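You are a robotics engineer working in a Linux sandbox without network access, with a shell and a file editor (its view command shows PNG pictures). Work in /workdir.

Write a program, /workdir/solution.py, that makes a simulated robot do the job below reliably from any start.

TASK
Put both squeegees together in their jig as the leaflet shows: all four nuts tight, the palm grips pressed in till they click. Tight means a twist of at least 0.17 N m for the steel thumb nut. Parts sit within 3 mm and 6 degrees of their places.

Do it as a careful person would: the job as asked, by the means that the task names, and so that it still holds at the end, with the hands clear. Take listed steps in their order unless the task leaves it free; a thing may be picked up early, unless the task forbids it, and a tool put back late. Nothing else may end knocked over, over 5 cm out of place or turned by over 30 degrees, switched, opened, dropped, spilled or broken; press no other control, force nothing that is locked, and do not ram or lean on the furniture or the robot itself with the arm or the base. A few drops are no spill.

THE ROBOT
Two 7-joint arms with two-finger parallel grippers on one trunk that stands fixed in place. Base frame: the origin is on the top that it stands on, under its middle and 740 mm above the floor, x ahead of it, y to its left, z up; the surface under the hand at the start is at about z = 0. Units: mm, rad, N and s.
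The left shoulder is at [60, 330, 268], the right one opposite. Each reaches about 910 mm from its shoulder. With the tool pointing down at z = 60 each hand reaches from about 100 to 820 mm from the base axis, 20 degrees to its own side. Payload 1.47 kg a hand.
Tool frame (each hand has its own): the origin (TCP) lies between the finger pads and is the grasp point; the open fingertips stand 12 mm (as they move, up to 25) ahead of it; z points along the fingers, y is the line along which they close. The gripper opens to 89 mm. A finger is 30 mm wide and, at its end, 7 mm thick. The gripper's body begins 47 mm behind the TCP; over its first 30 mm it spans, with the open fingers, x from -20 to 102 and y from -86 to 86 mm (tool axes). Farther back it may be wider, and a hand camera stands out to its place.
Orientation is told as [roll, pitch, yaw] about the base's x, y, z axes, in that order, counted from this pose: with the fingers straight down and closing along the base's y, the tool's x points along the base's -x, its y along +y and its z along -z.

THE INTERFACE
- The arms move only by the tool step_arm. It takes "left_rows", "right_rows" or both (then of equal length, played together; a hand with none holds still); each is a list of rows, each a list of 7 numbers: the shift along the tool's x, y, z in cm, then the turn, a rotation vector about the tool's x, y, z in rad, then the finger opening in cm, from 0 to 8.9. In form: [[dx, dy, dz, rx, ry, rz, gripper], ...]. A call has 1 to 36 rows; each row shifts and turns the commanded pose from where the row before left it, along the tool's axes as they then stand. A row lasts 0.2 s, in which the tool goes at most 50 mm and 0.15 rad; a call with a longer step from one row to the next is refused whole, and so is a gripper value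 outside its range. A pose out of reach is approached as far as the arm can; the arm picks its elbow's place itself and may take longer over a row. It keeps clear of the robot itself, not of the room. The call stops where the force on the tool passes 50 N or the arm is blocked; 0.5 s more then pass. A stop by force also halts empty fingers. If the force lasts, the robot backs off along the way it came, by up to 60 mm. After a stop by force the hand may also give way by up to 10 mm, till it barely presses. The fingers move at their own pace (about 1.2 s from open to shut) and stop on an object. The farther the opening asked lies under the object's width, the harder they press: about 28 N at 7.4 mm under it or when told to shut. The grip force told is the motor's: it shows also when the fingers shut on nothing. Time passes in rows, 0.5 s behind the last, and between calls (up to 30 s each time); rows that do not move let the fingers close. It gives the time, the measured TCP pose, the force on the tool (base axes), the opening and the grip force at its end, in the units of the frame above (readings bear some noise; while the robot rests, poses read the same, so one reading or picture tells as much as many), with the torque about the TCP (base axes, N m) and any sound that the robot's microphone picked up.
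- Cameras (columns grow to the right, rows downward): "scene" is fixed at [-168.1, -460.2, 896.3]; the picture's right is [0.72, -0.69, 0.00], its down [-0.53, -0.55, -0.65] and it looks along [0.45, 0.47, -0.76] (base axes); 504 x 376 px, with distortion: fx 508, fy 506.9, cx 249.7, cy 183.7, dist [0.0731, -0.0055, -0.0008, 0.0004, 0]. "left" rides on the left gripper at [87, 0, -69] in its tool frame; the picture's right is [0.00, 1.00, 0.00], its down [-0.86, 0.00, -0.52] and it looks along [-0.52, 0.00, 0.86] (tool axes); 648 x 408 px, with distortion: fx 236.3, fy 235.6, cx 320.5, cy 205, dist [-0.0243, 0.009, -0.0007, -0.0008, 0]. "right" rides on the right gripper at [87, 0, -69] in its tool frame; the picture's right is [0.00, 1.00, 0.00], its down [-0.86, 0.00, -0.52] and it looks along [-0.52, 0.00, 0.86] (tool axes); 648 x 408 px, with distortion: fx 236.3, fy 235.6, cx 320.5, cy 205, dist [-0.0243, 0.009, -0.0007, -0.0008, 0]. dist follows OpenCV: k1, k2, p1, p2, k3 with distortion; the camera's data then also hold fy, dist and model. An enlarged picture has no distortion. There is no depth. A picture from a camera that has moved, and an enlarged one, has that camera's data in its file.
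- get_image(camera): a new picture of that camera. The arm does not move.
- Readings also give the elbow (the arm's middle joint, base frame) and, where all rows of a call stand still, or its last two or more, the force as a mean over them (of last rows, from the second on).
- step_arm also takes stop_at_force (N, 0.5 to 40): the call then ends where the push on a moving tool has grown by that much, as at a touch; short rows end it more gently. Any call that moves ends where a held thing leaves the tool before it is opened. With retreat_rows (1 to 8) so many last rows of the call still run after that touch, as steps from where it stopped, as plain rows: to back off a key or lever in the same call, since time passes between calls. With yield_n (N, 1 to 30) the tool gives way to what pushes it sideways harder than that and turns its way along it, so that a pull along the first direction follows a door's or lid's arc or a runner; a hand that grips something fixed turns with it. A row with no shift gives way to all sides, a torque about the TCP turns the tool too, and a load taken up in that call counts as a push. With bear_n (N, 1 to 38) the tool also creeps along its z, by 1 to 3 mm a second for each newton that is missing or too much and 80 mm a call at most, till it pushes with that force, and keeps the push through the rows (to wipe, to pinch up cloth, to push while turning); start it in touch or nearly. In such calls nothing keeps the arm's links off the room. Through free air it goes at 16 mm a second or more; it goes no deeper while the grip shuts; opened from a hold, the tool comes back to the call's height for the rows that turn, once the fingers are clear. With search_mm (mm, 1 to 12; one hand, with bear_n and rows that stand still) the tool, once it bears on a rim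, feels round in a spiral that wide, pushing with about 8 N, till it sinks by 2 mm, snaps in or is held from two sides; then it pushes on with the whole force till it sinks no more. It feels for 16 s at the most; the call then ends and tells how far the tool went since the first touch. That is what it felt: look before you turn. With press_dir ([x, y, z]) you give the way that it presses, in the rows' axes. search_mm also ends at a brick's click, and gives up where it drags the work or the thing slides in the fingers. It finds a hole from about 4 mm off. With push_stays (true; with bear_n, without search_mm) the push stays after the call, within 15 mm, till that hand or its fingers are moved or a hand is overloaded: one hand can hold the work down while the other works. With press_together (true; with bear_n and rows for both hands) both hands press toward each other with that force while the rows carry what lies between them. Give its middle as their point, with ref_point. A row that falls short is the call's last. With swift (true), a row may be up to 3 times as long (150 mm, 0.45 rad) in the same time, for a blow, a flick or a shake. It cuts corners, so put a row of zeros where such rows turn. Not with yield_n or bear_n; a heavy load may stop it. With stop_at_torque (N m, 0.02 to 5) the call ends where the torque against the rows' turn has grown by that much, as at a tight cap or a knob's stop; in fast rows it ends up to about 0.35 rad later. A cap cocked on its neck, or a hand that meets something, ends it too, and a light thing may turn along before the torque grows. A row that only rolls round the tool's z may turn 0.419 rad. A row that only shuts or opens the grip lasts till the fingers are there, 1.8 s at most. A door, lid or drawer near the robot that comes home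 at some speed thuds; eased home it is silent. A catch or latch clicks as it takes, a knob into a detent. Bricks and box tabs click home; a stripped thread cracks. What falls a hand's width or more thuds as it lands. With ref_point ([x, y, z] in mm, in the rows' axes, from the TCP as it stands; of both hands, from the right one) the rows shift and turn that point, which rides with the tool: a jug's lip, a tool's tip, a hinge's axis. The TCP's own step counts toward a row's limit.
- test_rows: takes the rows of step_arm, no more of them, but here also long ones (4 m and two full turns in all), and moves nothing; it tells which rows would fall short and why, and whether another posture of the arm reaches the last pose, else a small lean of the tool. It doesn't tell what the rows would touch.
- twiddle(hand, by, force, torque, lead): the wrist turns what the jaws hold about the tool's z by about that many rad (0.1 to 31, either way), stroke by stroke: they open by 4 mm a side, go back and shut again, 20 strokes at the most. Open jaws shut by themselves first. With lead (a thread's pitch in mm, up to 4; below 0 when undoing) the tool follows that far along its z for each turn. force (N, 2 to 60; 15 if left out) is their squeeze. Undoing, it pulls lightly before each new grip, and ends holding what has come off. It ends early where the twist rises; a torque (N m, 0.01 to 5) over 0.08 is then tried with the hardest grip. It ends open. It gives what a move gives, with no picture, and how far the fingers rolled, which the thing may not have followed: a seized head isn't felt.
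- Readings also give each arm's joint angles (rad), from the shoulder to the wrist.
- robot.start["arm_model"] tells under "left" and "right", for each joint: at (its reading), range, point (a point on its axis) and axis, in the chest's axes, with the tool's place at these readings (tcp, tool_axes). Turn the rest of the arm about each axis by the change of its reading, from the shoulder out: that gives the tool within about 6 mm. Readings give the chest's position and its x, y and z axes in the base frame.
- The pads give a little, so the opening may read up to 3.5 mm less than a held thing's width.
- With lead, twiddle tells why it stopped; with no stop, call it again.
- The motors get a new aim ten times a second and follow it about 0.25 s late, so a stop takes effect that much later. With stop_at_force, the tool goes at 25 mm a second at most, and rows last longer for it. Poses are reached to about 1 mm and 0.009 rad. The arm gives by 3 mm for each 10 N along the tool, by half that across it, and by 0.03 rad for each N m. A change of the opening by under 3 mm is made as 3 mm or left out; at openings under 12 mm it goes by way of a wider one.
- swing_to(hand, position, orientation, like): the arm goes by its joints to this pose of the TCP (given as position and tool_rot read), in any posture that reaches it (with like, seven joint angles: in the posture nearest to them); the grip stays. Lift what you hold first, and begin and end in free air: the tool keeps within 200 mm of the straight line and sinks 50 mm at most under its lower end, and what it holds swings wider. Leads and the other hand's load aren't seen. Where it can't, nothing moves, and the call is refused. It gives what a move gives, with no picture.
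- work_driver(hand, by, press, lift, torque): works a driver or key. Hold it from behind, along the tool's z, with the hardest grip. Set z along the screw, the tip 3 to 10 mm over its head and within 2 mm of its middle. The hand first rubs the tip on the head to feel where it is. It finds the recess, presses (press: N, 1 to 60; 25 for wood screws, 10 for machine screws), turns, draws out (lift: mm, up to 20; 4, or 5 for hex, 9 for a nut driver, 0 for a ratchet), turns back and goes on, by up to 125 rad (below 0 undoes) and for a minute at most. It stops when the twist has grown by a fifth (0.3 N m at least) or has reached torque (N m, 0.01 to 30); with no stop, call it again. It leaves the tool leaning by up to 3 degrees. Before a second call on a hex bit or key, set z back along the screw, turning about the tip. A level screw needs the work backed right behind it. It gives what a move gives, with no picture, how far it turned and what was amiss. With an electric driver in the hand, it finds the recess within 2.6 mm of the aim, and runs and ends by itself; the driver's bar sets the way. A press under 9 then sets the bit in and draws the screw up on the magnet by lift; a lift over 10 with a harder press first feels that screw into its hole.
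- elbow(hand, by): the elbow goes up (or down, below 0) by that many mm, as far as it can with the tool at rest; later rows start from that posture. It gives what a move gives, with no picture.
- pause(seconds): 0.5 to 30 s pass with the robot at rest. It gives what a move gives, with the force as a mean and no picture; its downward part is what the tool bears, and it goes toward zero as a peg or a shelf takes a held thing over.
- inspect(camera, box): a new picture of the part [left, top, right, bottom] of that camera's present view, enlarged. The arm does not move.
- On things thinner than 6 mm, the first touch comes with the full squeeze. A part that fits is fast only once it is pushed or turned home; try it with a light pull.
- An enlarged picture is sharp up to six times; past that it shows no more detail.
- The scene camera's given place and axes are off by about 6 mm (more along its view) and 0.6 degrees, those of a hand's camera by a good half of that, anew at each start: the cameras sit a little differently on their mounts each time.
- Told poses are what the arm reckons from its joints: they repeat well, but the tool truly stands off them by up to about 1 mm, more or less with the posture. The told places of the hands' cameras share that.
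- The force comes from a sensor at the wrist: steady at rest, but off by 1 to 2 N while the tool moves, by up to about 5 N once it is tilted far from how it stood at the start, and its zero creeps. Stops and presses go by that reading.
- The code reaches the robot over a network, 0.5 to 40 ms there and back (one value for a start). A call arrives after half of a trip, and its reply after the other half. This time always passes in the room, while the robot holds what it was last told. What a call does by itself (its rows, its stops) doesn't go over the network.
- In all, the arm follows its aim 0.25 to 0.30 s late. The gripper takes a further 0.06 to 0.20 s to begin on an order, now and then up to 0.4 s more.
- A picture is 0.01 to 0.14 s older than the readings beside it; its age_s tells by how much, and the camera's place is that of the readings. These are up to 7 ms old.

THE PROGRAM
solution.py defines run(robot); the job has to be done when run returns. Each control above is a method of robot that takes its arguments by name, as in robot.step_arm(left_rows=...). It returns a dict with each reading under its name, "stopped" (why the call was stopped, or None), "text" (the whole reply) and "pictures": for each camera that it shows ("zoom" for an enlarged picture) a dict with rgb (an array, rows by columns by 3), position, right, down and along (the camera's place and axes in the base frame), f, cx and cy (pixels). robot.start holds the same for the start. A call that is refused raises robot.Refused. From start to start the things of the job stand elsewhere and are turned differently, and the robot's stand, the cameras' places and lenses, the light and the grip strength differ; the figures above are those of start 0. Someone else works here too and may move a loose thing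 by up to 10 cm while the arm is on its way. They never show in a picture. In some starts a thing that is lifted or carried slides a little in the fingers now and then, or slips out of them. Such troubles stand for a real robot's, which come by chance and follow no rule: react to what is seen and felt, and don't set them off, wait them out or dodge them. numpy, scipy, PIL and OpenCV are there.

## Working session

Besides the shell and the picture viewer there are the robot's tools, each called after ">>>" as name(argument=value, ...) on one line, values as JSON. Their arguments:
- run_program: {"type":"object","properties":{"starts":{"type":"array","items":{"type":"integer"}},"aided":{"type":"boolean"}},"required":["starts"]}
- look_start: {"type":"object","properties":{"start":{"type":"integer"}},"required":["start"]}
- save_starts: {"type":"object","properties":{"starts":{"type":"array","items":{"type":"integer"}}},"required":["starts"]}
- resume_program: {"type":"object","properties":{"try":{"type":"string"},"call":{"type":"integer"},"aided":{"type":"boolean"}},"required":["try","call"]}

Start 0 reads:
t: 0.0
left_position: [375.0, 113.6, 311.7]
left_tool_rot: [0.0, 0.0, 0.001]
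left_contact_force: [0.0, 0.0, 0.0]
left_wrist_torque: [0.0, 0.0, 0.0]
left_width: 88.8
left_grasp_force: 0.0
left_joint angles: [1.059, -0.36, -0.384, 2.131, -0.136, 1.347, -2.414]
left_elbow: [49.0, 390.0, 559.1]
right_position: [403.3, -227.6, 289.2]
right_tool_rot: [-0.002, 0.0, -0.002]
right_contact_force: [0.0, 0.0, 0.0]
right_wrist_torque: [0.0, 0.0, 0.0]
right_width: 88.8
right_grasp_force: 0.1
right_joint angles: [1.351, -0.663, -0.813, 2.239, -0.471, 1.414, -2.405]
right_elbow: [64.0, -487.1, 521.1]
chest position: [-0.0, -0.2, 268.2]
chest axes: [[1.0, 0.0004, 0.0], [-0.0004, 1.0, 0.0], [0.0, 0.0, 1.0]]
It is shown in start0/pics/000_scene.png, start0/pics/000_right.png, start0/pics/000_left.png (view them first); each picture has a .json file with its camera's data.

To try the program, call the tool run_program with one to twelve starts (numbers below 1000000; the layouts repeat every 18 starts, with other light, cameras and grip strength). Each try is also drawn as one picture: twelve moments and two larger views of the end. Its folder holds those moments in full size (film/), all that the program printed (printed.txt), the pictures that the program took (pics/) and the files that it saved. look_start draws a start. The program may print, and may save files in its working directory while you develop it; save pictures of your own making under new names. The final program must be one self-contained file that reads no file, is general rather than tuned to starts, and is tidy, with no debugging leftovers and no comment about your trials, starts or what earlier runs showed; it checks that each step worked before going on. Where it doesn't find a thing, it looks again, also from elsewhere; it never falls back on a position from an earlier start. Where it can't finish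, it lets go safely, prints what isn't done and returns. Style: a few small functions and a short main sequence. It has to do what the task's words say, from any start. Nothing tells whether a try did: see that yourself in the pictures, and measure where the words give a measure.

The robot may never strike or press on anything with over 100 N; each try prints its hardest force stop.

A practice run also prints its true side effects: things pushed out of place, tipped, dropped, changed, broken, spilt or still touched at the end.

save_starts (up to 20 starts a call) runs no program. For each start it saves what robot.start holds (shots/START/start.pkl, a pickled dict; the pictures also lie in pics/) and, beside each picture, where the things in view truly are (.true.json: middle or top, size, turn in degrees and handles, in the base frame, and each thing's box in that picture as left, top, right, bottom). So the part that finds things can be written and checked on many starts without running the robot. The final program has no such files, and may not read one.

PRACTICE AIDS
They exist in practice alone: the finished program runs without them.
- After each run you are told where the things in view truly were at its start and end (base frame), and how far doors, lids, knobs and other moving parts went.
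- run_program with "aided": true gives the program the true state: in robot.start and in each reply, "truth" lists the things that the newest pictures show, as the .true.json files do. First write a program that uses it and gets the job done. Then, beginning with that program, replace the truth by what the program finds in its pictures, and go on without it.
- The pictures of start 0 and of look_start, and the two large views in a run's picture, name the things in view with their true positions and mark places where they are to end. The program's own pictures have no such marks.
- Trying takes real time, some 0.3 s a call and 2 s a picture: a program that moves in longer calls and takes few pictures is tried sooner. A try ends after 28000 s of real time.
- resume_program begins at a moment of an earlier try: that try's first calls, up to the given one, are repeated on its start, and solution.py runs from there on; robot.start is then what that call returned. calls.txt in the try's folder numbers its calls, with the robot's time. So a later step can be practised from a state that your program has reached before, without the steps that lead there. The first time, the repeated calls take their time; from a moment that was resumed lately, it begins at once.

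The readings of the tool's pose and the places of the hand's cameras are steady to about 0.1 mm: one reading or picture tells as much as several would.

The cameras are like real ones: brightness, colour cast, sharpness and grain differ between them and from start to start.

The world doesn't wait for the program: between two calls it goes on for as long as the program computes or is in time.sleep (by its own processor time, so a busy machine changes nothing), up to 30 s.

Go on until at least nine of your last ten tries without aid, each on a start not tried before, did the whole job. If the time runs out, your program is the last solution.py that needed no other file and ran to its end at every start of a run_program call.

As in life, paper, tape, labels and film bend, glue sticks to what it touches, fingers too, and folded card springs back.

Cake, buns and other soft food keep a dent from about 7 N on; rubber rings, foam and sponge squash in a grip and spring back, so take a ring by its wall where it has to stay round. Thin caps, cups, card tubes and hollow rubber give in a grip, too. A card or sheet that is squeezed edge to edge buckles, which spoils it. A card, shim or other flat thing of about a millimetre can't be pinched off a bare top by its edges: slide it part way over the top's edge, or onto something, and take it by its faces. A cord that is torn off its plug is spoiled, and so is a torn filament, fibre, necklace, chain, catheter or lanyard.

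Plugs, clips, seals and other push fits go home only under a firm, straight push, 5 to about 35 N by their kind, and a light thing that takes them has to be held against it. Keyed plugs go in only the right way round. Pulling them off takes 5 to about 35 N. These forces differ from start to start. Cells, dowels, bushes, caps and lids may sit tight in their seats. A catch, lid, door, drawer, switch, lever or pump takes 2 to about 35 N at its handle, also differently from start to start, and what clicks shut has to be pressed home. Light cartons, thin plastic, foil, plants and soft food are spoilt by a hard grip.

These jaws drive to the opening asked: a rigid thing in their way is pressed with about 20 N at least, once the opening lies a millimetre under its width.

```bash
cd /workdir; ls -laR . | head -50; cat start0/pics/*.json; nproc; python3 -c "import cv2, scipy, numpy; print(cv2.__version__, scipy.__version__, numpy.__version__)"
```

```text
.:
total 16
drwxr-xr-x  4 agent agent 4096 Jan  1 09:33 .
drwxr-xr-x 22 root  root  4096 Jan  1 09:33 ..
drwxr-xr-x  2 agent agent 4096 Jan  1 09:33 pics
drwxr-xr-x  3 agent agent 4096 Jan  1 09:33 start0

./pics:
total 8
drwxr-xr-x 2 agent agent 4096 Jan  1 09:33 .
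drwxr-xr-x 4 agent agent 4096 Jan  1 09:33 ..

./start0:
total 12
drwxr-xr-x 3 agent agent 4096 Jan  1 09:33 .
drwxr-xr-x 4 agent agent 4096 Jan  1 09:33 ..
drwxr-xr-x 2 agent agent 4096 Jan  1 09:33 pics

./start0/pics:
total 1072
drwxr-xr-x 2 agent agent   4096 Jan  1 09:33 .
drwxr-xr-x 3 agent agent   4096 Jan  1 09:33 ..
-rw-r--r-- 1 agent agent    270 Jan  1  1970 000_left.json
-rw-r--r-- 1 agent agent 409730 Jan  1  1970 000_left.png
-rw-r--r-- 1 agent agent    272 Jan  1  1970 000_right.json
-rw-r--r-- 1 agent agent 365650 Jan  1  1970 000_right.png
-rw-r--r-- 1 agent agent    273 Jan  1  1970 000_scene.json
-rw-r--r-- 1 agent agent 294074 Jan  1  1970 000_scene.png
{"position": [287.3, 112.9, 381.4], "right": [-0.0016, 1.0, 0.0018], "down": [0.8564, 0.0006, 0.5163], "along": [0.5163, 0.0023, -0.8564], "f": 236.3, "cx": 320.5, "cy": 205.0, "fy": 235.6, "dist": [-0.0243, 0.009, -0.0007, -0.0008, 0], "model": "radial", "age_s": 0.13}{"position": [315.9, -228.0, 357.3], "right": [0.0005, 1.0, 0.0007], "down": [0.8562, -0.0008, 0.5167], "along": [0.5167, 0.0003, -0.8562], "f": 236.3, "cx": 320.5, "cy": 205.0, "fy": 235.6, "dist": [-0.0243, 0.009, -0.0007, -0.0008, 0], "model": "radial", "age_s": 0.104}{"position": [-168.1, -460.2, 896.3], "right": [0.72, -0.694, 0.0], "down": [-0.5265, -0.5462, -0.6515], "along": [0.4521, 0.4691, -0.7586], "f": 508.0, "cx": 249.7, "cy": 183.7, "fy": 506.9, "dist": [0.0731, -0.0055, -0.0008, 0.0004, 0], "model": "radial", "age_s": 0.099}2
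4.12.0 1.16.1 2.3.5
```

View /workdir/start0/pics/000_scene.png

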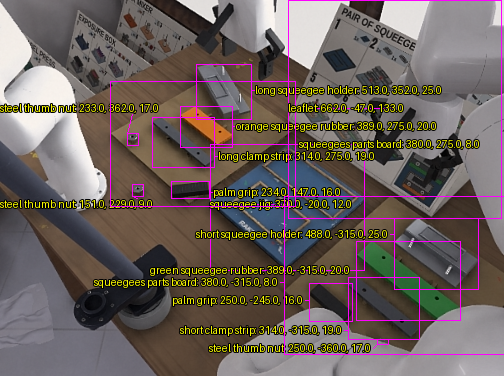

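View /workdir/start0/pics/000_right.png

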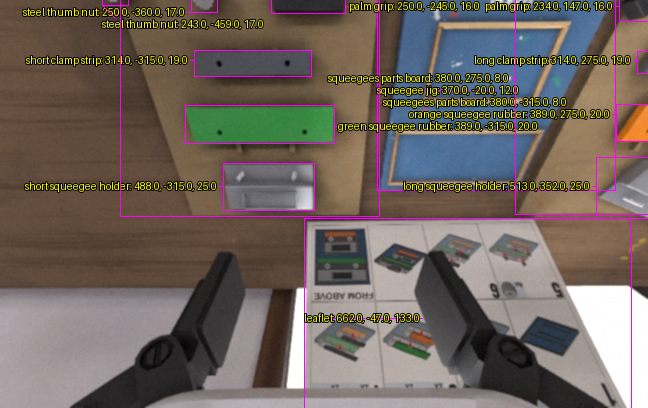

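View /workdir/start0/pics/000_left.png

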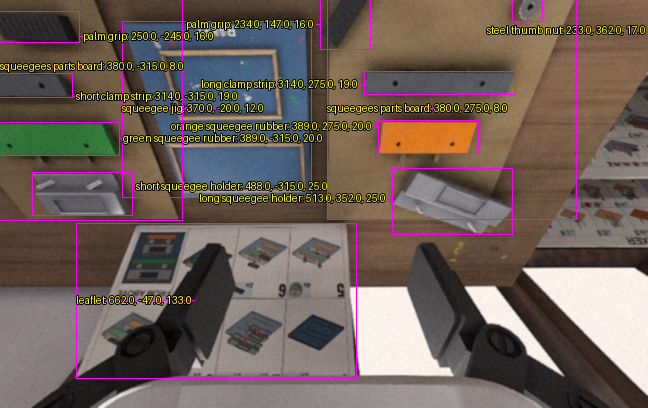

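>>> save_starts(starts=[0,1,2,3,4,5,6,7,8,9,10,11,12,13,14,15,16,17])

```text
shots/0: start.pkl, pics/000_scene.true.json, pics/000_right.true.json, pics/000_left.true.json
shots/1: start.pkl, pics/000_scene.true.json, pics/000_right.true.json, pics/000_left.true.json
shots/2: start.pkl, pics/000_scene.true.json, pics/000_right.true.json, pics/000_left.true.json
shots/3: start.pkl, pics/000_scene.true.json, pics/000_right.true.json, pics/000_left.true.json
shots/4: start.pkl, pics/000_scene.true.json, pics/000_right.true.json, pics/000_left.true.json
shots/5: start.pkl, pics/000_scene.true.json, pics/000_right.true.json, pics/000_left.true.json
shots/6: start.pkl, pics/000_scene.true.json, pics/000_right.true.json, pics/000_left.true.json
shots/7: start.pkl, pics/000_scene.true.json, pics/000_right.true.json, pics/000_left.true.json
shots/8: start.pkl, pics/000_scene.true.json, pics/000_right.true.json, pics/000_left.true.json
shots/9: start.pkl, pics/000_scene.true.json, pics/000_right.true.json, pics/000_left.true.json
shots/10: start.pkl, pics/000_scene.true.json, pics/000_right.true.json, pics/000_left.true.json
shots/11: start.pkl, pics/000_scene.true.json, pics/000_right.true.json, pics/000_left.true.json
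shots/12: start.pkl, pics/000_scene.true.json, pics/000_right.true.json, pics/000_left.true.json
shots/13: start.pkl, pics/000_scene.true.json, pics/000_right.true.json, pics/000_left.true.json
shots/14: start.pkl, pics/000_scene.true.json, pics/000_right.true.json, pics/000_left.true.json
shots/15: start.pkl, pics/000_scene.true.json, pics/000_right.true.json, pics/000_left.true.json
shots/16: start.pkl, pics/000_scene.true.json, pics/000_right.true.json, pics/000_left.true.json
shots/17: start.pkl, pics/000_scene.true.json, pics/000_right.true.json, pics/000_left.true.json
```

```bash
cd /workdir; ls -R shots/0; cat shots/0/pics/000_scene.true.json; echo; python3 -c "
import pickle
s=pickle.load(open('shots/0/start.pkl','rb'))
for k,v in s.items():
    if k=='pictures':
        for c,p in v.items(): print(c,{a:(b if a!='rgb' else b.shape) for a,b in p.items()})
    else: print(k,':',v)
"
```

```text
shots/0:
pics
start.pkl

shots/0/pics:
000_left.json
000_left.png
000_left.true.json
000_right.json
000_right.png
000_right.true.json
000_scene.json
000_scene.png
000_scene.true.json
{"time_s": 0.0, "things": [{"name": "squeegee jig", "centre": [370.0, -20.0, 12.0], "size": [230.0, 250.0, 23.0], "yaw": -90.0, "tilt": 0, "foot_top_z": [0.0, 23.0], "box": [210, 144, 364, 270]}, {"name": "long squeegee holder", "centre": [513.0, 352.0, 25.0], "size": [200.0, 75.0, 34.0], "yaw": 69.0, "tilt": 0, "foot_top_z": [8.0, 42.0], "box": [196, 64, 251, 119]}, {"name": "green squeegee rubber", "centre": [389.0, -315.0, 20.0], "size": [200.0, 48.0, 9.0], "yaw": -90.0, "tilt": 0, "foot_top_z": [15.0, 24.0], "box": [356, 241, 460, 320]}, {"name": "long clamp strip", "centre": [314.0, 275.0, 19.0], "size": [200.0, 26.0, 8.0], "yaw": -90.0, "tilt": 0, "foot_top_z": [15.0, 23.0], "box": [152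, 117, 214, 167]}, {"name": "short squeegee holder", "centre": [488.0, -315.0, 25.0], "size": [140.0, 75.0, 34.0], "yaw": -90.0, "tilt": 0, "foot_top_z": [8.0, 42.0], "box": [394, 218, 478, 289]}, {"name": "orange squeegee rubber", "centre": [389.0, 275.0, 20.0], "size": [140.0, 48.0, 9.0], "yaw": -90.0, "tilt": 0, "foot_top_z": [15.0, 24.0], "box": [180, 106, 232, 147]}, {"name": "short clamp strip", "centre": [314.0, -315.0, 19.0], "size": [140.0, 26.0, 8.0], "yaw": -90.0, "tilt": 0, "foot_top_z": [15.0, 23.0], "box": [348, 277, 419, 339]}, {"name": "steel thumb nut", "centre": [151.0, 229.0, 9.0], "size": [24.0, 24.0, 18.0], "yaw": -22.0, "tilt": 0, "foot_top_z": [0.0, 18.0], "box": [132, 184, 143, 196]}, {"name": "steel thumb nut", "centre": [233.0, 362.0, 17.0], "size": [24.0, 24.0, 18.0], "yaw": -22.0, "tilt": 0, "foot_top_z": [8.0, 26.0], "box": [127, 133, 138, 145]}, {"name": "palm grip", "centre": [234.0, 147.0, 16.0], "size": [80.0, 26.0, 16.0], "yaw": 144.0, "tilt": 0, "foot_top_z": [8.0, 24.0], "box": [171, 181, 209, 198]}, {"name": "steel thumb nut", "centre": [250.0, -360.0, 17.0], "size": [24.0, 24.0, 18.0], "yaw": -90.0, "tilt": 0, "foot_top_z": [8.0, 26.0], "box": [377, 339, 388, 344]}, {"name": "steel thumb nut", "centre": [243.0, -459.0, 17.0], "size": [24.0, 24.0, 18.0], "yaw": 104.0, "tilt": 0, "foot_top_z": [8.0, 26.0]}, {"name": "palm grip", "centre": [250.0, -245.0, 16.0], "size": [80.0, 26.0, 16.0], "yaw": -90.0, "tilt": 0, "foot_top_z": [8.0, 24.0], "box": [309, 283, 352, 321]}, {"name": "squeegees parts board", "centre": [380.0, -315.0, 8.0], "size": [300.0, 340.0, 15.0], "yaw": -90.0, "tilt": 0, "foot_top_z": [0.0, 15.0], "box": [284, 196, 514, 354]}, {"name": "squeegees parts board", "centre": [380.0, 275.0, 8.0], "size": [300.0, 340.0, 15.0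], "yaw": -90.0, "tilt": 0, "foot_top_z": [0.0, 15.0], "box": [110, 81, 295, 206]}, {"name": "leaflet", "centre": [662.0, -47.0, 133.0], "size": [420.0, 193.0, 265.0], "yaw": -89.0, "tilt": 0, "foot_top_z": [0.0, 265.0], "box": [288, 0, 501, 218]}]}
stopped : None
text : t: 0.0
left_position: [375.0, 113.6, 311.7]
left_tool_rot: [0.0, 0.0, 0.001]
left_contact_force: [0.0, 0.0, 0.0]
left_wrist_torque: [0.0, 0.0, 0.0]
left_width: 88.8
left_grasp_force: 0.0
left_joint angles: [1.059, -0.36, -0.384, 2.131, -0.136, 1.347, -2.414]
left_elbow: [49.0, 390.0, 559.1]
right_position: [403.3, -227.6, 289.2]
right_tool_rot: [-0.002, 0.0, -0.002]
right_contact_force: [0.0, 0.0, 0.0]
right_wrist_torque: [0.0, 0.0, 0.0]
right_width: 88.8
right_grasp_force: 0.1
right_joint angles: [1.351, -0.663, -0.813, 2.239, -0.471, 1.414, -2.405]
right_elbow: [64.0, -487.1, 521.1]
chest position: [-0.0, -0.2, 268.2]
chest axes: [[1.0, 0.0004, 0.0], [-0.0004, 1.0, 0.0], [0.0, 0.0, 1.0]]
t : 0.0
left_position : [375.0, 113.6, 311.7]
left_tool_rot : [0.0, 0.0, 0.001]
left_contact_force : [0.0, 0.0, 0.0]
left_wrist_torque : [0.0, 0.0, 0.0]
left_width : 88.8
left_grasp_force : 0.0
left_joint angles : [1.059, -0.36, -0.384, 2.131, -0.136, 1.347, -2.414]
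left_elbow : [49.0, 390.0, 559.1]
right_position : [403.3, -227.6, 289.2]
right_tool_rot : [-0.002, 0.0, -0.002]
right_contact_force : [0.0, 0.0, 0.0]
right_wrist_torque : [0.0, 0.0, 0.0]
right_width : 88.8
right_grasp_force : 0.1
right_joint angles : [1.351, -0.663, -0.813, 2.239, -0.471, 1.414, -2.405]
right_elbow : [64.0, -487.1, 521.1]
chest position : [-0.0, -0.2, 268.2]
chest axes : [[1.0, 0.0004, 0.0], [-0.0004, 1.0, 0.0], [0.0, 0.0, 1.0]]
scene {'position': array([-168.1, -460.2,  896.3]), 'right': array([ 0.72 , -0.694,  0.   ]), 'down': array([-0.5265, -0.5462, -0.6515]), 'along': array([ 0.4521,  0.4691, -0.7586]), 'f': 508.0, 'cx': 249.7, 'cy': 183.7, 'fy': 506.9, 'dist': array([ 0.0731, -0.0055, -0.0008,  0.0004,  0.    ]), 'model': 'radial', 'age_s': 0.099, 'rgb': (376, 504, 3)}
right {'position': array([ 315.9, -228. ,  357.3]), 'right': array([5.e-04, 1.e+00, 7.e-04]), 'down': array([ 8.562e-01, -8.000e-04,  5.167e-01]), 'along': array([ 5.167e-01,  3.000e-04, -8.562e-01]), 'f': 236.3, 'cx': 320.5, 'cy': 205.0, 'fy': 235.6, 'dist': array([-0.0243,  0.009 , -0.0007, -0.0008,  0.    ]), 'model': 'radial', 'age_s': 0.104, 'rgb': (408, 648, 3)}
left {'position': array([287.3, 112.9, 381.4]), 'right': array([-0.0016,  1.    ,  0.0018]), 'down': array([8.564e-01, 6.000e-04, 5.163e-01]), 'along': array([ 0.5163,  0.0023, -0.8564]), 'f': 236.3, 'cx': 320.5, 'cy': 205.0, 'fy': 235.6, 'dist': array([-0.0243,  0.009 , -0.0007, -0.0008,  0.    ]), 'model': 'radial', 'age_s': 0.13, 'rgb': (408, 648, 3)}
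arm_model : {'left': {'at': [1.05889, -0.35901, -0.38362, 2.1314, -0.13579, 1.34687, -2.41309], 'range': [[-3.05433, 3.05433], [-2.02458, 2.05949], [-3.05433, 3.05433], [-0.05236, 3.15905], [-3.05433, 3.05433], [-1.65806, 3.10669], [-3.05433, 3.05433]], 'point': [[60.0, 330.0, 0.0], [60.0, 330.0, 0.0], [9.6, 419.8, 274.4], [49.0, 389.7, 291.5], [318.1, 164.0, 290.3], [318.1, 164.0, 290.3], [374.9, 113.4, 193.4]], 'axis': [[0.0, 0.0, -1.0], [0.8718, 0.4899, 0.0], [0.1721, -0.3063, -0.9362], [0.6367, 0.7598, -0.1315], [-0.7281, 0.6486, 0.2219], [0.6652, 0.7466, 0.0004], [-0.0004, -0.0002, 1.0]], 'slides': [False, False, False, False, False, False, False], 'tcp': [374.9, 113.5, 43.6], 'tool_axes': [[-1.0, -0.0007, -0.0004], [-0.0007, 1.0, 0.0002], [0.0004, 0.0002, -1.0]]}, 'right': {'at': [1.35088, -0.66288, -0.81332, 2.23856, -0.47089, 1.41424, -2.40489], 'range': [[-3.05433, 3.05433], [-2.02458, 2.05949], [-3.05433, 3.05433], [-0.05236, 3.15905], [-3.05433, 3.05433], [-1.65806, 3.10669], [-3.05433, 3.05433]], 'point': [[60.0, -330.0, 0.0], [60.0, -330.0, 0.0], [20.7, -506.0, 231.0], [64.1, -486.5, 253.2], [346.6, -278.5, 268.0], [346.6, -278.5, 268.0], [403.0, -227.6, 171.0]], 'axis': [[0.0, 0.0, 1.0], [-0.9759, 0.2182, 0.0], [-0.1343, -0.6006, 0.7882], [-0.5456, 0.7088, 0.4471], [0.7327, 0.6624, -0.156], [-0.6707, 0.7417, -0.0011], [0.0007, -0.0009, -1.0]], 'slides': [False, False, False, False, False, False, False], 'tcp': [403.1, -227.7, 21.2], 'tool_axes': [[-1.0, 0.0015, -0.0007], [0.0015, 1.0, -0.0009], [0.0007, -0.0009, -1.0]]}}
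```

```bash
cd /workdir; mkdir -p v; python3 -c "
import cv2, numpy as np
for n,rng in enumerate([range(0,6),range(6,12),range(12,18)]):
    ims=[cv2.imread(f'shots/{i}/pics/000_scene.png') for i in rng]
    print([i.shape for i in ims])
    ims=[cv2.resize(i,None,fx=1.3,fy=1.3,interpolation=cv2.INTER_CUBIC) for i in ims]
    m=np.vstack([np.hstack(ims[:3]),np.hstack(ims[3:])])
    cv2.imwrite(f'v/scenes{n}.png',m)
"
```

```text
[(376, 504, 3), (376, 504, 3), (376, 504, 3), (376, 504, 3), (376, 504, 3), (376, 504, 3)]
[(376, 504, 3), (376, 504, 3), (376, 504, 3), (376, 504, 3), (376, 504, 3), (376, 504, 3)]
[(376, 504, 3), (376, 504, 3), (376, 504, 3), (376, 504, 3), (376, 504, 3), (376, 504, 3)]
```

View /workdir/v/scenes0.png

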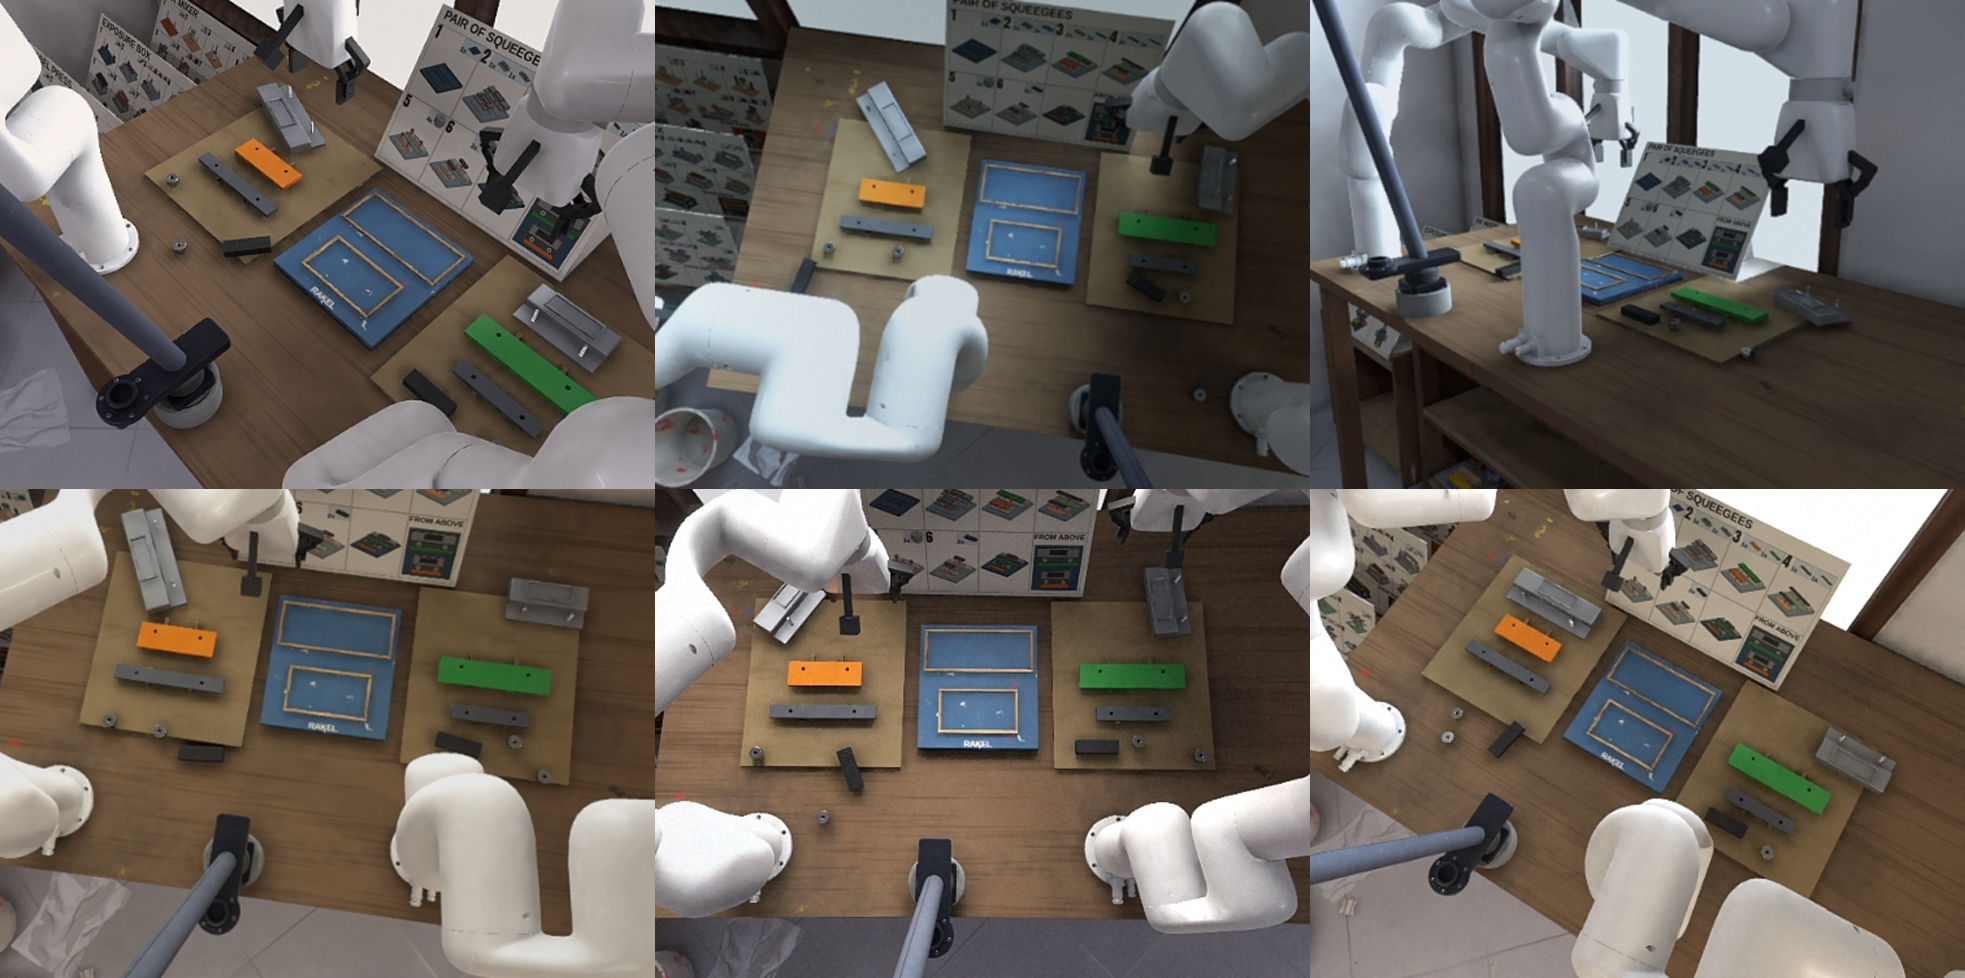

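View /workdir/v/scenes1.png

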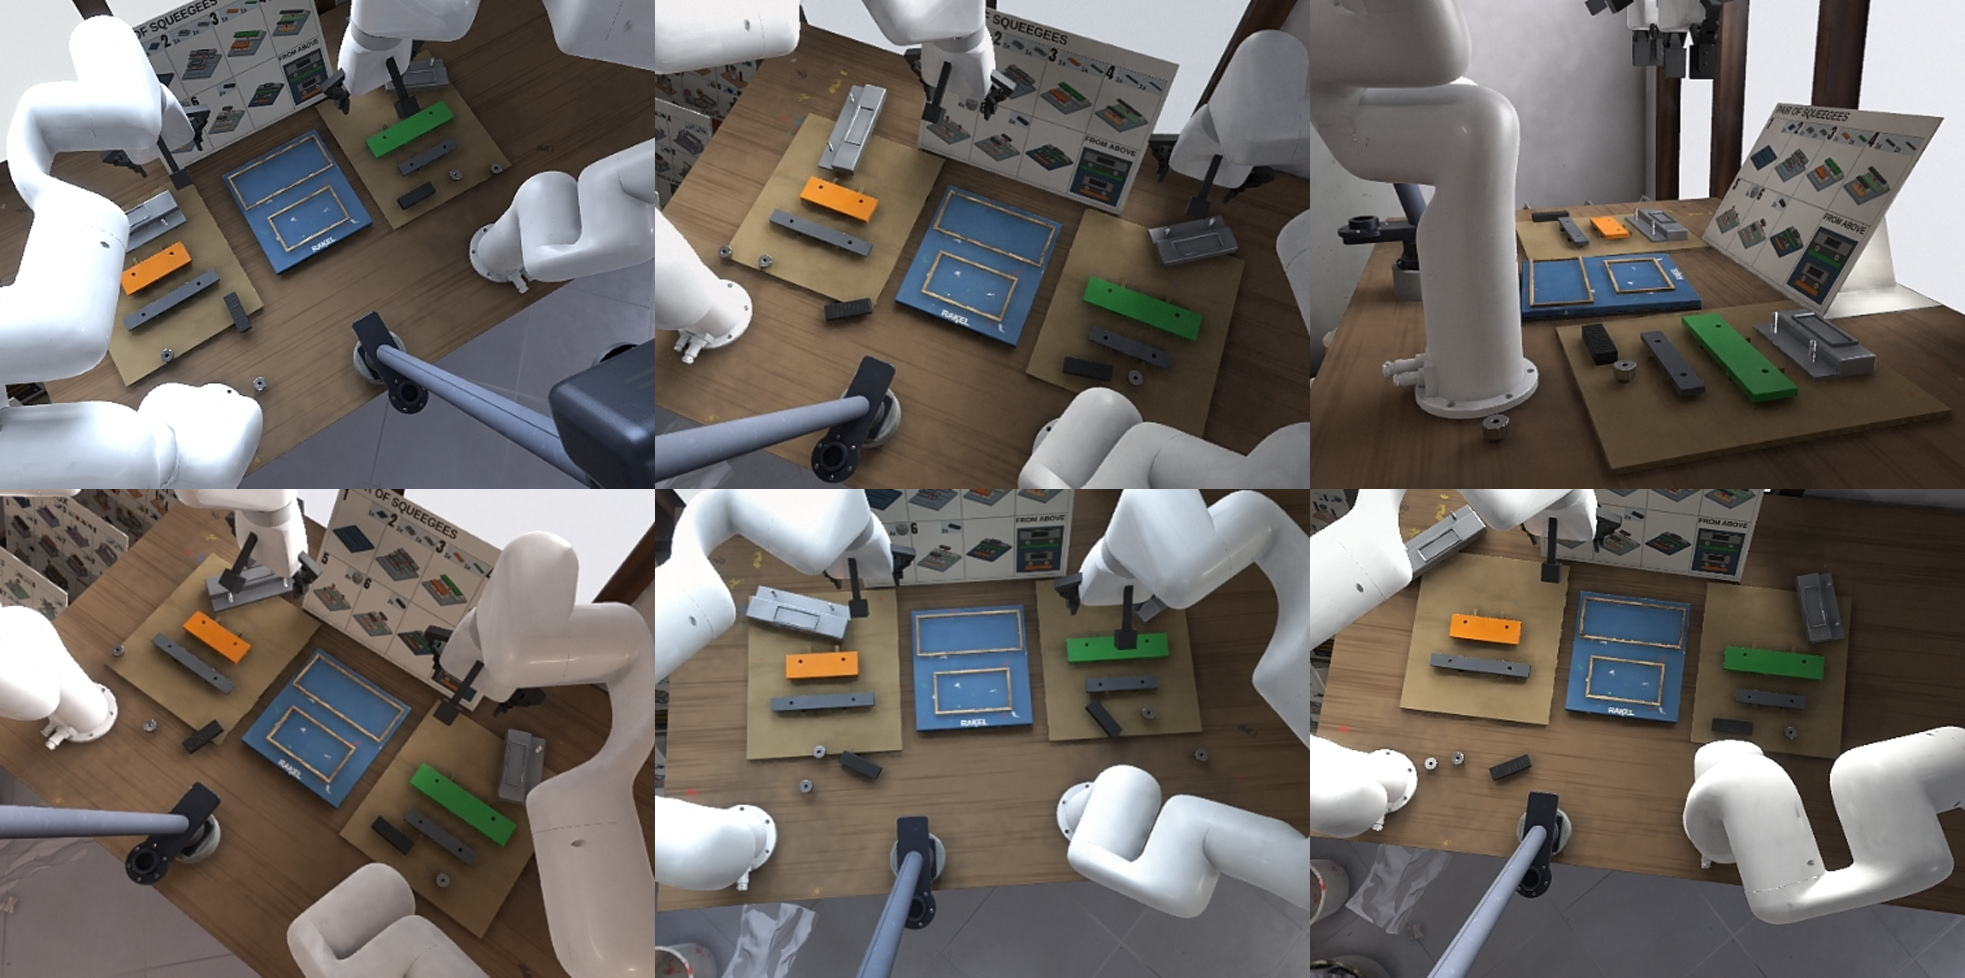

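```bash
cd /workdir; cat > show_truth.py <<'E'
import json,sys,glob,pickle
for s in map(int,sys.argv[1:]):
    T={}
    for c in ('scene','left','right'):
        for t in json.load(open(f'shots/{s}/pics/000_{c}.true.json'))['things']:
            T[(t['name'],tuple(t['centre']))]=t
    st=pickle.load(open(f'shots/{s}/start.pkl','rb'))
    print('start',s,st['left_position'],st['right_position'],st['left_tool_rot'],st['right_tool_rot'],st['chest position'], st['pictures']['scene']['position'])
    for k in sorted(T):
        t=T[k]; print('   ',t['name'][:24].ljust(24),t['centre'],t['size'],t['yaw'],t['tilt'])
E
python3 show_truth.py 1 2 3
```

```text
start 1 [67.9, 730.4, 348.3] [462.6, 17.5, 340.7] [0.0, 0.001, 0.002] [0.0, -0.002, 0.002] [-0.0, 0.2, 268.0] [  57.6  232.5 1196.1]
    green squeegee rubber    [389.0, -115.0, 20.0] [200.0, 48.0, 9.0] -90.0 0
    leaflet                  [660.0, 181.0, 133.0] [420.0, 193.0, 265.0] -91.0 0
    long clamp strip         [314.0, 475.0, 19.0] [200.0, 26.0, 8.0] -90.0 0
    long squeegee holder     [540.0, 504.0, 25.0] [200.0, 75.0, 34.0] -143.0 0
    orange squeegee rubber   [389.0, 475.0, 20.0] [140.0, 48.0, 9.0] -90.0 0
    palm grip                [183.0, 630.0, 13.0] [80.0, 26.0, 16.0] 166.0 7
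    palm grip                [261.0, -83.0, 16.0] [80.0, 26.0, 16.0] 66.0 0
    short clamp strip        [314.0, -115.0, 19.0] [140.0, 26.0, 8.0] -90.0 0
    short squeegee holder    [514.0, -215.0, 25.0] [140.0, 75.0, 34.0] -2.0 0
    squeegee jig             [370.0, 180.0, 12.0] [230.0, 250.0, 23.0] -90.0 0
    squeegees parts board    [380.0, -115.0, 8.0] [300.0, 340.0, 15.0] -90.0 0
    steel thumb nut          [61.0, -202.0, 9.0] [24.0, 24.0, 18.0] -43.0 0
    steel thumb nut          [250.0, -160.0, 17.0] [24.0, 24.0, 18.0] -90.0 0
    steel thumb nut          [252.0, 586.0, 17.0] [24.0, 24.0, 18.0] -173.0 0
    steel thumb nut          [263.0, 441.0, 17.0] [24.0, 24.0, 18.0] 53.0 0
start 2 [461.7, -38.5, 253.1] [227.0, -693.8, 270.0] [0.0, 0.0, 0.002] [0.0, 0.0, 0.002] [-0.2, 0.2, 268.1] [ -564.1 -1162.1   462.6]
    green squeegee rubber    [389.0, -415.0, 20.0] [200.0, 48.0, 9.0] -90.0 0
    leaflet                  [655.0, -120.0, 133.0] [420.0, 193.0, 265.0] -90.0 0
    long clamp strip         [314.0, 175.0, 19.0] [200.0, 26.0, 8.0] -90.0 0
    long squeegee holder     [564.0, 241.0, 24.0] [200.0, 75.0, 34.0] 121.0 5
    orange squeegee rubber   [389.0, 175.0, 20.0] [140.0, 48.0, 9.0] -90.0 0
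    palm grip                [242.0, 57.0, 16.0] [80.0, 26.0, 16.0] 8.0 0
    palm grip                [250.0, -345.0, 16.0] [80.0, 26.0, 16.0] -90.0 0
    short clamp strip        [314.0, -415.0, 19.0] [140.0, 26.0, 8.0] -90.0 0
    short squeegee holder    [514.0, -542.0, 25.0] [140.0, 75.0, 34.0] 68.0 0
    squeegee jig             [370.0, -120.0, 12.0] [230.0, 250.0, 23.0] -90.0 0
    squeegees parts board    [380.0, -415.0, 8.0] [300.0, 340.0, 15.0] -90.0 0
    squeegees parts board    [380.0, 175.0, 8.0] [300.0, 340.0, 15.0] -90.0 0
    steel thumb nut          [255.0, -426.0, 17.0] [24.0, 24.0, 18.0] 169.0 0
    steel thumb nut          [266.0, -578.0, 11.0] [24.0, 24.0, 18.0] 0.0 90
start 3 [462.7, -10.4, 261.0] [108.7, -727.6, 345.4] [0.0, 0.0, 0.0] [0.0, 0.0, 0.0] [-0.1, 0.2, 268.2] [  32.9 -169.3 1170.2]
    green squeegee rubber    [389.0, -415.0, 20.0] [200.0, 48.0, 9.0] -90.0 0
    leaflet                  [655.0, -120.0, 133.0] [420.0, 193.0, 265.0] -90.0 0
    long clamp strip         [306.0, 170.0, 19.0] [200.0, 26.0, 8.0] -91.0 0
    long squeegee holder     [532.0, 241.0, 25.0] [200.0, 75.0, 34.0] 24.0 0
    orange squeegee rubber   [381.0, 169.0, 20.0] [140.0, 48.0, 9.0] -91.0 0
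    palm grip                [177.0, 92.0, 8.0] [80.0, 26.0, 16.0] -85.0 0
    palm grip                [255.0, -365.0, 16.0] [80.0, 26.0, 16.0] 81.0 0
    short clamp strip        [314.0, -415.0, 19.0] [140.0, 26.0, 8.0] -90.0 0
    short squeegee holder    [541.0, -498.0, 25.0] [140.0, 75.0, 34.0] -91.0 0
    squeegee jig             [370.0, -120.0, 12.0] [230.0, 250.0, 23.0] -90.0 0
    squeegees parts board    [372.0, 170.0, 8.0] [300.0, 340.0, 15.0] -91.0 0
    steel thumb nut          [206.0, 169.0, 17.0] [24.0, 24.0, 18.0] -64.0 0
    steel thumb nut          [214.0, 262.0, 17.0] [24.0, 24.0, 18.0] 85.0 0
    steel thumb nut          [217.0, -517.0, 17.0] [24.0, 24.0, 18.0] 28.0 0
    steel thumb nut          [272.0, -461.0, 17.0] [24.0, 24.0, 18.0] 177.0 0
```

```bash
cd /workdir; cat > show_truth.py <<'E'
import json,sys,glob,pickle
short={'green squeegee rubber':'green','leaflet':'leaf','long clamp strip':'Lstrip','long squeegee holder':'Lhold','orange squeegee rubber':'orange','palm grip':'grip','short clamp strip':'Sstrip','short squeegee holder':'Shold','squeegee jig':'jig','squeegees parts board':'board','steel thumb nut':'nut'}
for s in map(int,sys.argv[1:]):
    T={}
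    for c in ('scene','left','right'):
        for t in json.load(open(f'shots/{s}/pics/000_{c}.true.json'))['things']:
            T[(t['name'],tuple(t['centre']))]=t
    st=pickle.load(open(f'shots/{s}/start.pkl','rb'))
    r=lambda v:[int(round(x)) for x in v]
    print('start',s,'L',r(st['left_position']),'R',r(st['right_position']),'cam',r(st['pictures']['scene']['position']))
    print('  '+'; '.join(f"{short.get(T[k]['name'],T[k]['name'])} {','.join(map(str,r(T[k]['centre'])))} y{T[k]['yaw']:.0f}"+(f" TILT{T[k]['tilt']}" if T[k]['tilt'] else '') for k in sorted(T)))
E
python3 show_truth.py 0 4 5 6 7 8 9 10 11 12 13 14 15 16 17
```

```text
start 0 L [375, 114, 312] R [403, -228, 289] cam [-168, -460, 896]
  green 389,-315,20 y-90; leaf 662,-47,133 y-89; Lstrip 314,275,19 y-90; Lhold 513,352,25 y69; orange 389,275,20 y-90; grip 234,147,16 y144; grip 250,-245,16 y-90; Sstrip 314,-315,19 y-90; Shold 488,-315,25 y-90; jig 370,-20,12 y-90; board 380,-315,8 y-90; board 380,275,8 y-90; nut 151,229,9 y-22; nut 233,362,17 y-22; nut 243,-459,17 y104; nut 250,-360,17 y-90
start 4 L [449, 111, 254] R [553, -348, 256] cam [19, -70, 1131]
  green 389,-365,20 y-90; leaf 661,-69,133 y-91; Lstrip 314,225,19 y-90; Lhold 553,284,25 y-33 TILT4; orange 389,225,20 y-90; grip 204,168,15 y21 TILT10; grip 250,-295,16 y-90; Sstrip 314,-365,19 y-90; Shold 546,-443,25 y6; jig 370,-70,12 y-90; board 380,-365,8 y-90; board 380,225,8 y-90; nut 114,212,9 y-97; nut 232,342,17 y62; nut 234,-484,17 y-166; nut 260,-371,17 y-115
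start 5 L [522, -26, 267] R [110, -727, 247] cam [14, -325, 1158]
  green 389,-415,20 y-90; leaf 655,-120,133 y-90; Lstrip 314,175,19 y-90; Lhold 487,175,25 y-90; orange 389,175,20 y-90; grip 183,88,13 y-11 TILT7; grip 261,-369,16 y-87; Sstrip 314,-415,19 y-90; Shold 501,-525,25 y90; jig 370,-120,12 y-90; board 380,175,8 y-90; nut 85,-498,9 y3; nut 126,190,9 y170; nut 176,205,9 y155; nut 250,-460,17 y-90
start 6 L [432, 166, 305] R [358, -160, 339] cam [-35, 150, 1118]
  green 389,-315,20 y-90; leaf 655,-20,133 y-90; Lstrip 302,300,19 y-88; Lhold 475,305,25 y-88; orange 377,302,20 y-88; grip 215,200,16 y-3; grip 250,-245,16 y-90; Sstrip 314,-315,19 y-90; Shold 501,-398,25 y67; jig 370,-20,12 y-90; board 368,302,8 y-88; board 380,-315,8 y-90; nut 72,224,9 y167; nut 205,353,17 y-126; nut 217,-423,17 y-113; nut 247,-341,17 y-25
start 7 L [462, 18, 278] R [461, -356, 263] cam [-97, -242, 1109]
  green 339,-365,20 y-90; leaf 605,-70,133 y-90; Lstrip 264,225,19 y-90; Lhold 495,273,25 y-174; orange 339,225,20 y-90; grip 150,113,14 y120 TILT12; grip 203,-311,16 y101; Sstrip 264,-365,19 y-90; Shold 501,-415,25 y124; jig 320,-70,12 y-90; board 330,-365,8 y-90; board 330,225,8 y-90; nut 165,366,17 y-90; nut 176,290,17 y2; nut 216,-388,17 y49
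start 8 L [382, 85, 346] R [352, -172, 329] cam [59, -942, 332]
  green 339,-365,20 y-90; leaf 605,-70,133 y-90; Lstrip 264,225,19 y-90; Lhold 438,225,25 y-90; orange 339,225,20 y-90; grip 200,-295,16 y-90; grip 242,369,16 y-178; Sstrip 264,-365,19 y-90; Shold 438,-365,25 y-90; jig 258,-74,12 y83; board 330,-365,8 y-90; board 330,225,8 y-90; nut 72,-431,9 y53; nut 210,-374,17 y51
start 9 L [383, 80, 308] R [374, -272, 349] cam [-33, -311, 1092]
  green 339,-365,20 y-90; leaf 610,-72,133 y-89; Lstrip 264,225,19 y-90; Lhold 488,244,25 y-35; orange 339,225,20 y-90; grip 156,106,16 y-18 TILT11; grip 215,-295,16 y-94; Sstrip 264,-365,19 y-90; Shold 467,-420,25 y23; jig 320,-70,12 y-90; board 330,-365,8 y-90; board 330,225,8 y-90; nut 112,203,9 y61; nut 195,361,17 y84; nut 200,-410,17 y-90
start 10 L [461, 43, 245] R [364, -327, 309] cam [9, -111, 1144]
  green 389,-415,20 y-90; leaf 655,-120,133 y-90; Lstrip 314,175,19 y-90; Lhold 504,217,25 y73; orange 389,175,20 y-90; grip 185,106,12 y-119 TILT9; grip 246,-374,16 y-145; Sstrip 314,-415,19 y-90; Shold 515,-466,25 y34; jig 370,-120,12 y-90; board 380,-415,8 y-90; board 380,175,8 y-90; nut 149,209,9 y94; nut 162,-553,9 y-44; nut 213,182,17 y-122; nut 250,-460,17 y-90
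start 11 L [462, -14, 333] R [223, -696, 255] cam [61, -167, 1209]
  green 389,-415,20 y-90; leaf 658,-124,133 y-91; Lstrip 314,175,19 y-90; Lhold 562,303,24 y134 TILT4; orange 389,175,20 y-90; grip 116,87,8 y118; grip 250,-345,16 y-90; Sstrip 314,-415,19 y-90; Shold 517,-499,25 y16; jig 370,-120,12 y-90; board 380,-415,8 y-90; board 380,175,8 y-90; nut 105,242,9 y-142; nut 121,192,9 y11; nut 142,-573,9 y-52; nut 250,-460,17 y-90
start 12 L [68, 730, 348] R [388, 51, 344] cam [-354, -323, 711]
  green 339,35,20 y-90; leaf 610,323,133 y-89; Lstrip 264,625,19 y-90; Lhold 513,731,24 y130 TILT4; orange 339,625,20 y-90; grip 71,540,8 y77; grip 202,80,16 y-90; Sstrip 264,35,19 y-90; Shold 451,-49,25 y116; jig 320,330,12 y-90; board 330,35,8 y-90; board 330,625,8 y-90; nut 24,731,9 y110; nut 99,689,9 y23; nut 113,-104,9 y90; nut 200,-10,17 y-90
start 13 L [366, 140, 307] R [397, -238, 313] cam [110, -172, 1144]
  green 389,-315,20 y-90; leaf 659,-29,133 y-90; Lstrip 314,275,19 y-90; Lhold 541,345,25 y149; orange 389,275,20 y-90; grip 227,151,16 y-76; grip 250,-245,16 y-90; Sstrip 314,-315,19 y-90; Shold 538,-369,25 y126; jig 370,-20,12 y-90; board 380,-315,8 y-90; board 380,275,8 y-90; nut 128,-401,9 y-91; nut 137,387,9 y-105; nut 250,-360,17 y-90; nut 271,280,17 y-4
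start 14 L [360, 154, 318] R [404, -226, 327] cam [107, -130, 1132]
  green 389,-315,20 y-90; leaf 655,-20,133 y-90; Lstrip 314,275,19 y-90; Lhold 502,332,25 y95; orange 389,275,20 y-90; grip 130,188,8 y-31; grip 250,-245,16 y-90; Sstrip 314,-315,19 y-90; Shold 488,-315,25 y-90; jig 370,-20,12 y-90; board 380,-315,8 y-90; board 380,275,8 y-90; nut 163,-373,9 y169; nut 174,315,9 y129; nut 186,253,9 y-80; nut 250,-360,17 y-90
start 15 L [463, 11, 258] R [426, -406, 307] cam [-1, -2, 1151]
  green 339,-365,20 y-90; leaf 608,-58,133 y-89; Lstrip 264,225,19 y-90; Lhold 438,225,25 y-90; orange 339,225,20 y-90; grip 156,106,15 y-105 TILT19; grip 200,-295,16 y-90; Sstrip 264,-365,19 y-90; Shold 448,-409,25 y-109; jig 320,-70,12 y-90; board 330,-365,8 y-90; board 330,225,8 y-90; nut 6,224,9 y9; nut 163,367,17 y61
start 16 L [68, 730, 300] R [456, 80, 270] cam [-176, -203, 904]
  green 389,-15,20 y-90; leaf 655,280,133 y-90; Lstrip 314,575,19 y-90; Lhold 494,628,25 y-103; orange 389,575,20 y-90; grip 243,461,16 y113; grip 250,55,16 y-90; Sstrip 314,-15,19 y-90; Shold 488,-85,25 y-74; jig 370,280,12 y-90; board 380,-15,8 y-90; nut 70,671,9 y6; nut 83,520,9 y-147; nut 116,-191,9 y-13; nut 250,-60,17 y-90
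start 17 L [363, 147, 325] R [405, -224, 299] cam [1, -197, 1143]
  green 389,-315,20 y-90; leaf 655,-20,133 y-90; Lstrip 314,275,19 y-90; Lhold 547,307,25 y-125 TILT6; orange 389,275,20 y-90; grip 110,171,8 y34; grip 250,-245,16 y-90; Sstrip 314,-315,19 y-90; Shold 489,-416,25 y-77; jig 290,-25,12 y0; board 380,-315,8 y-90; board 380,275,8 y-90; nut 231,270,17 y106; nut 250,-360,17 y-90; nut 255,374,17 y71
```

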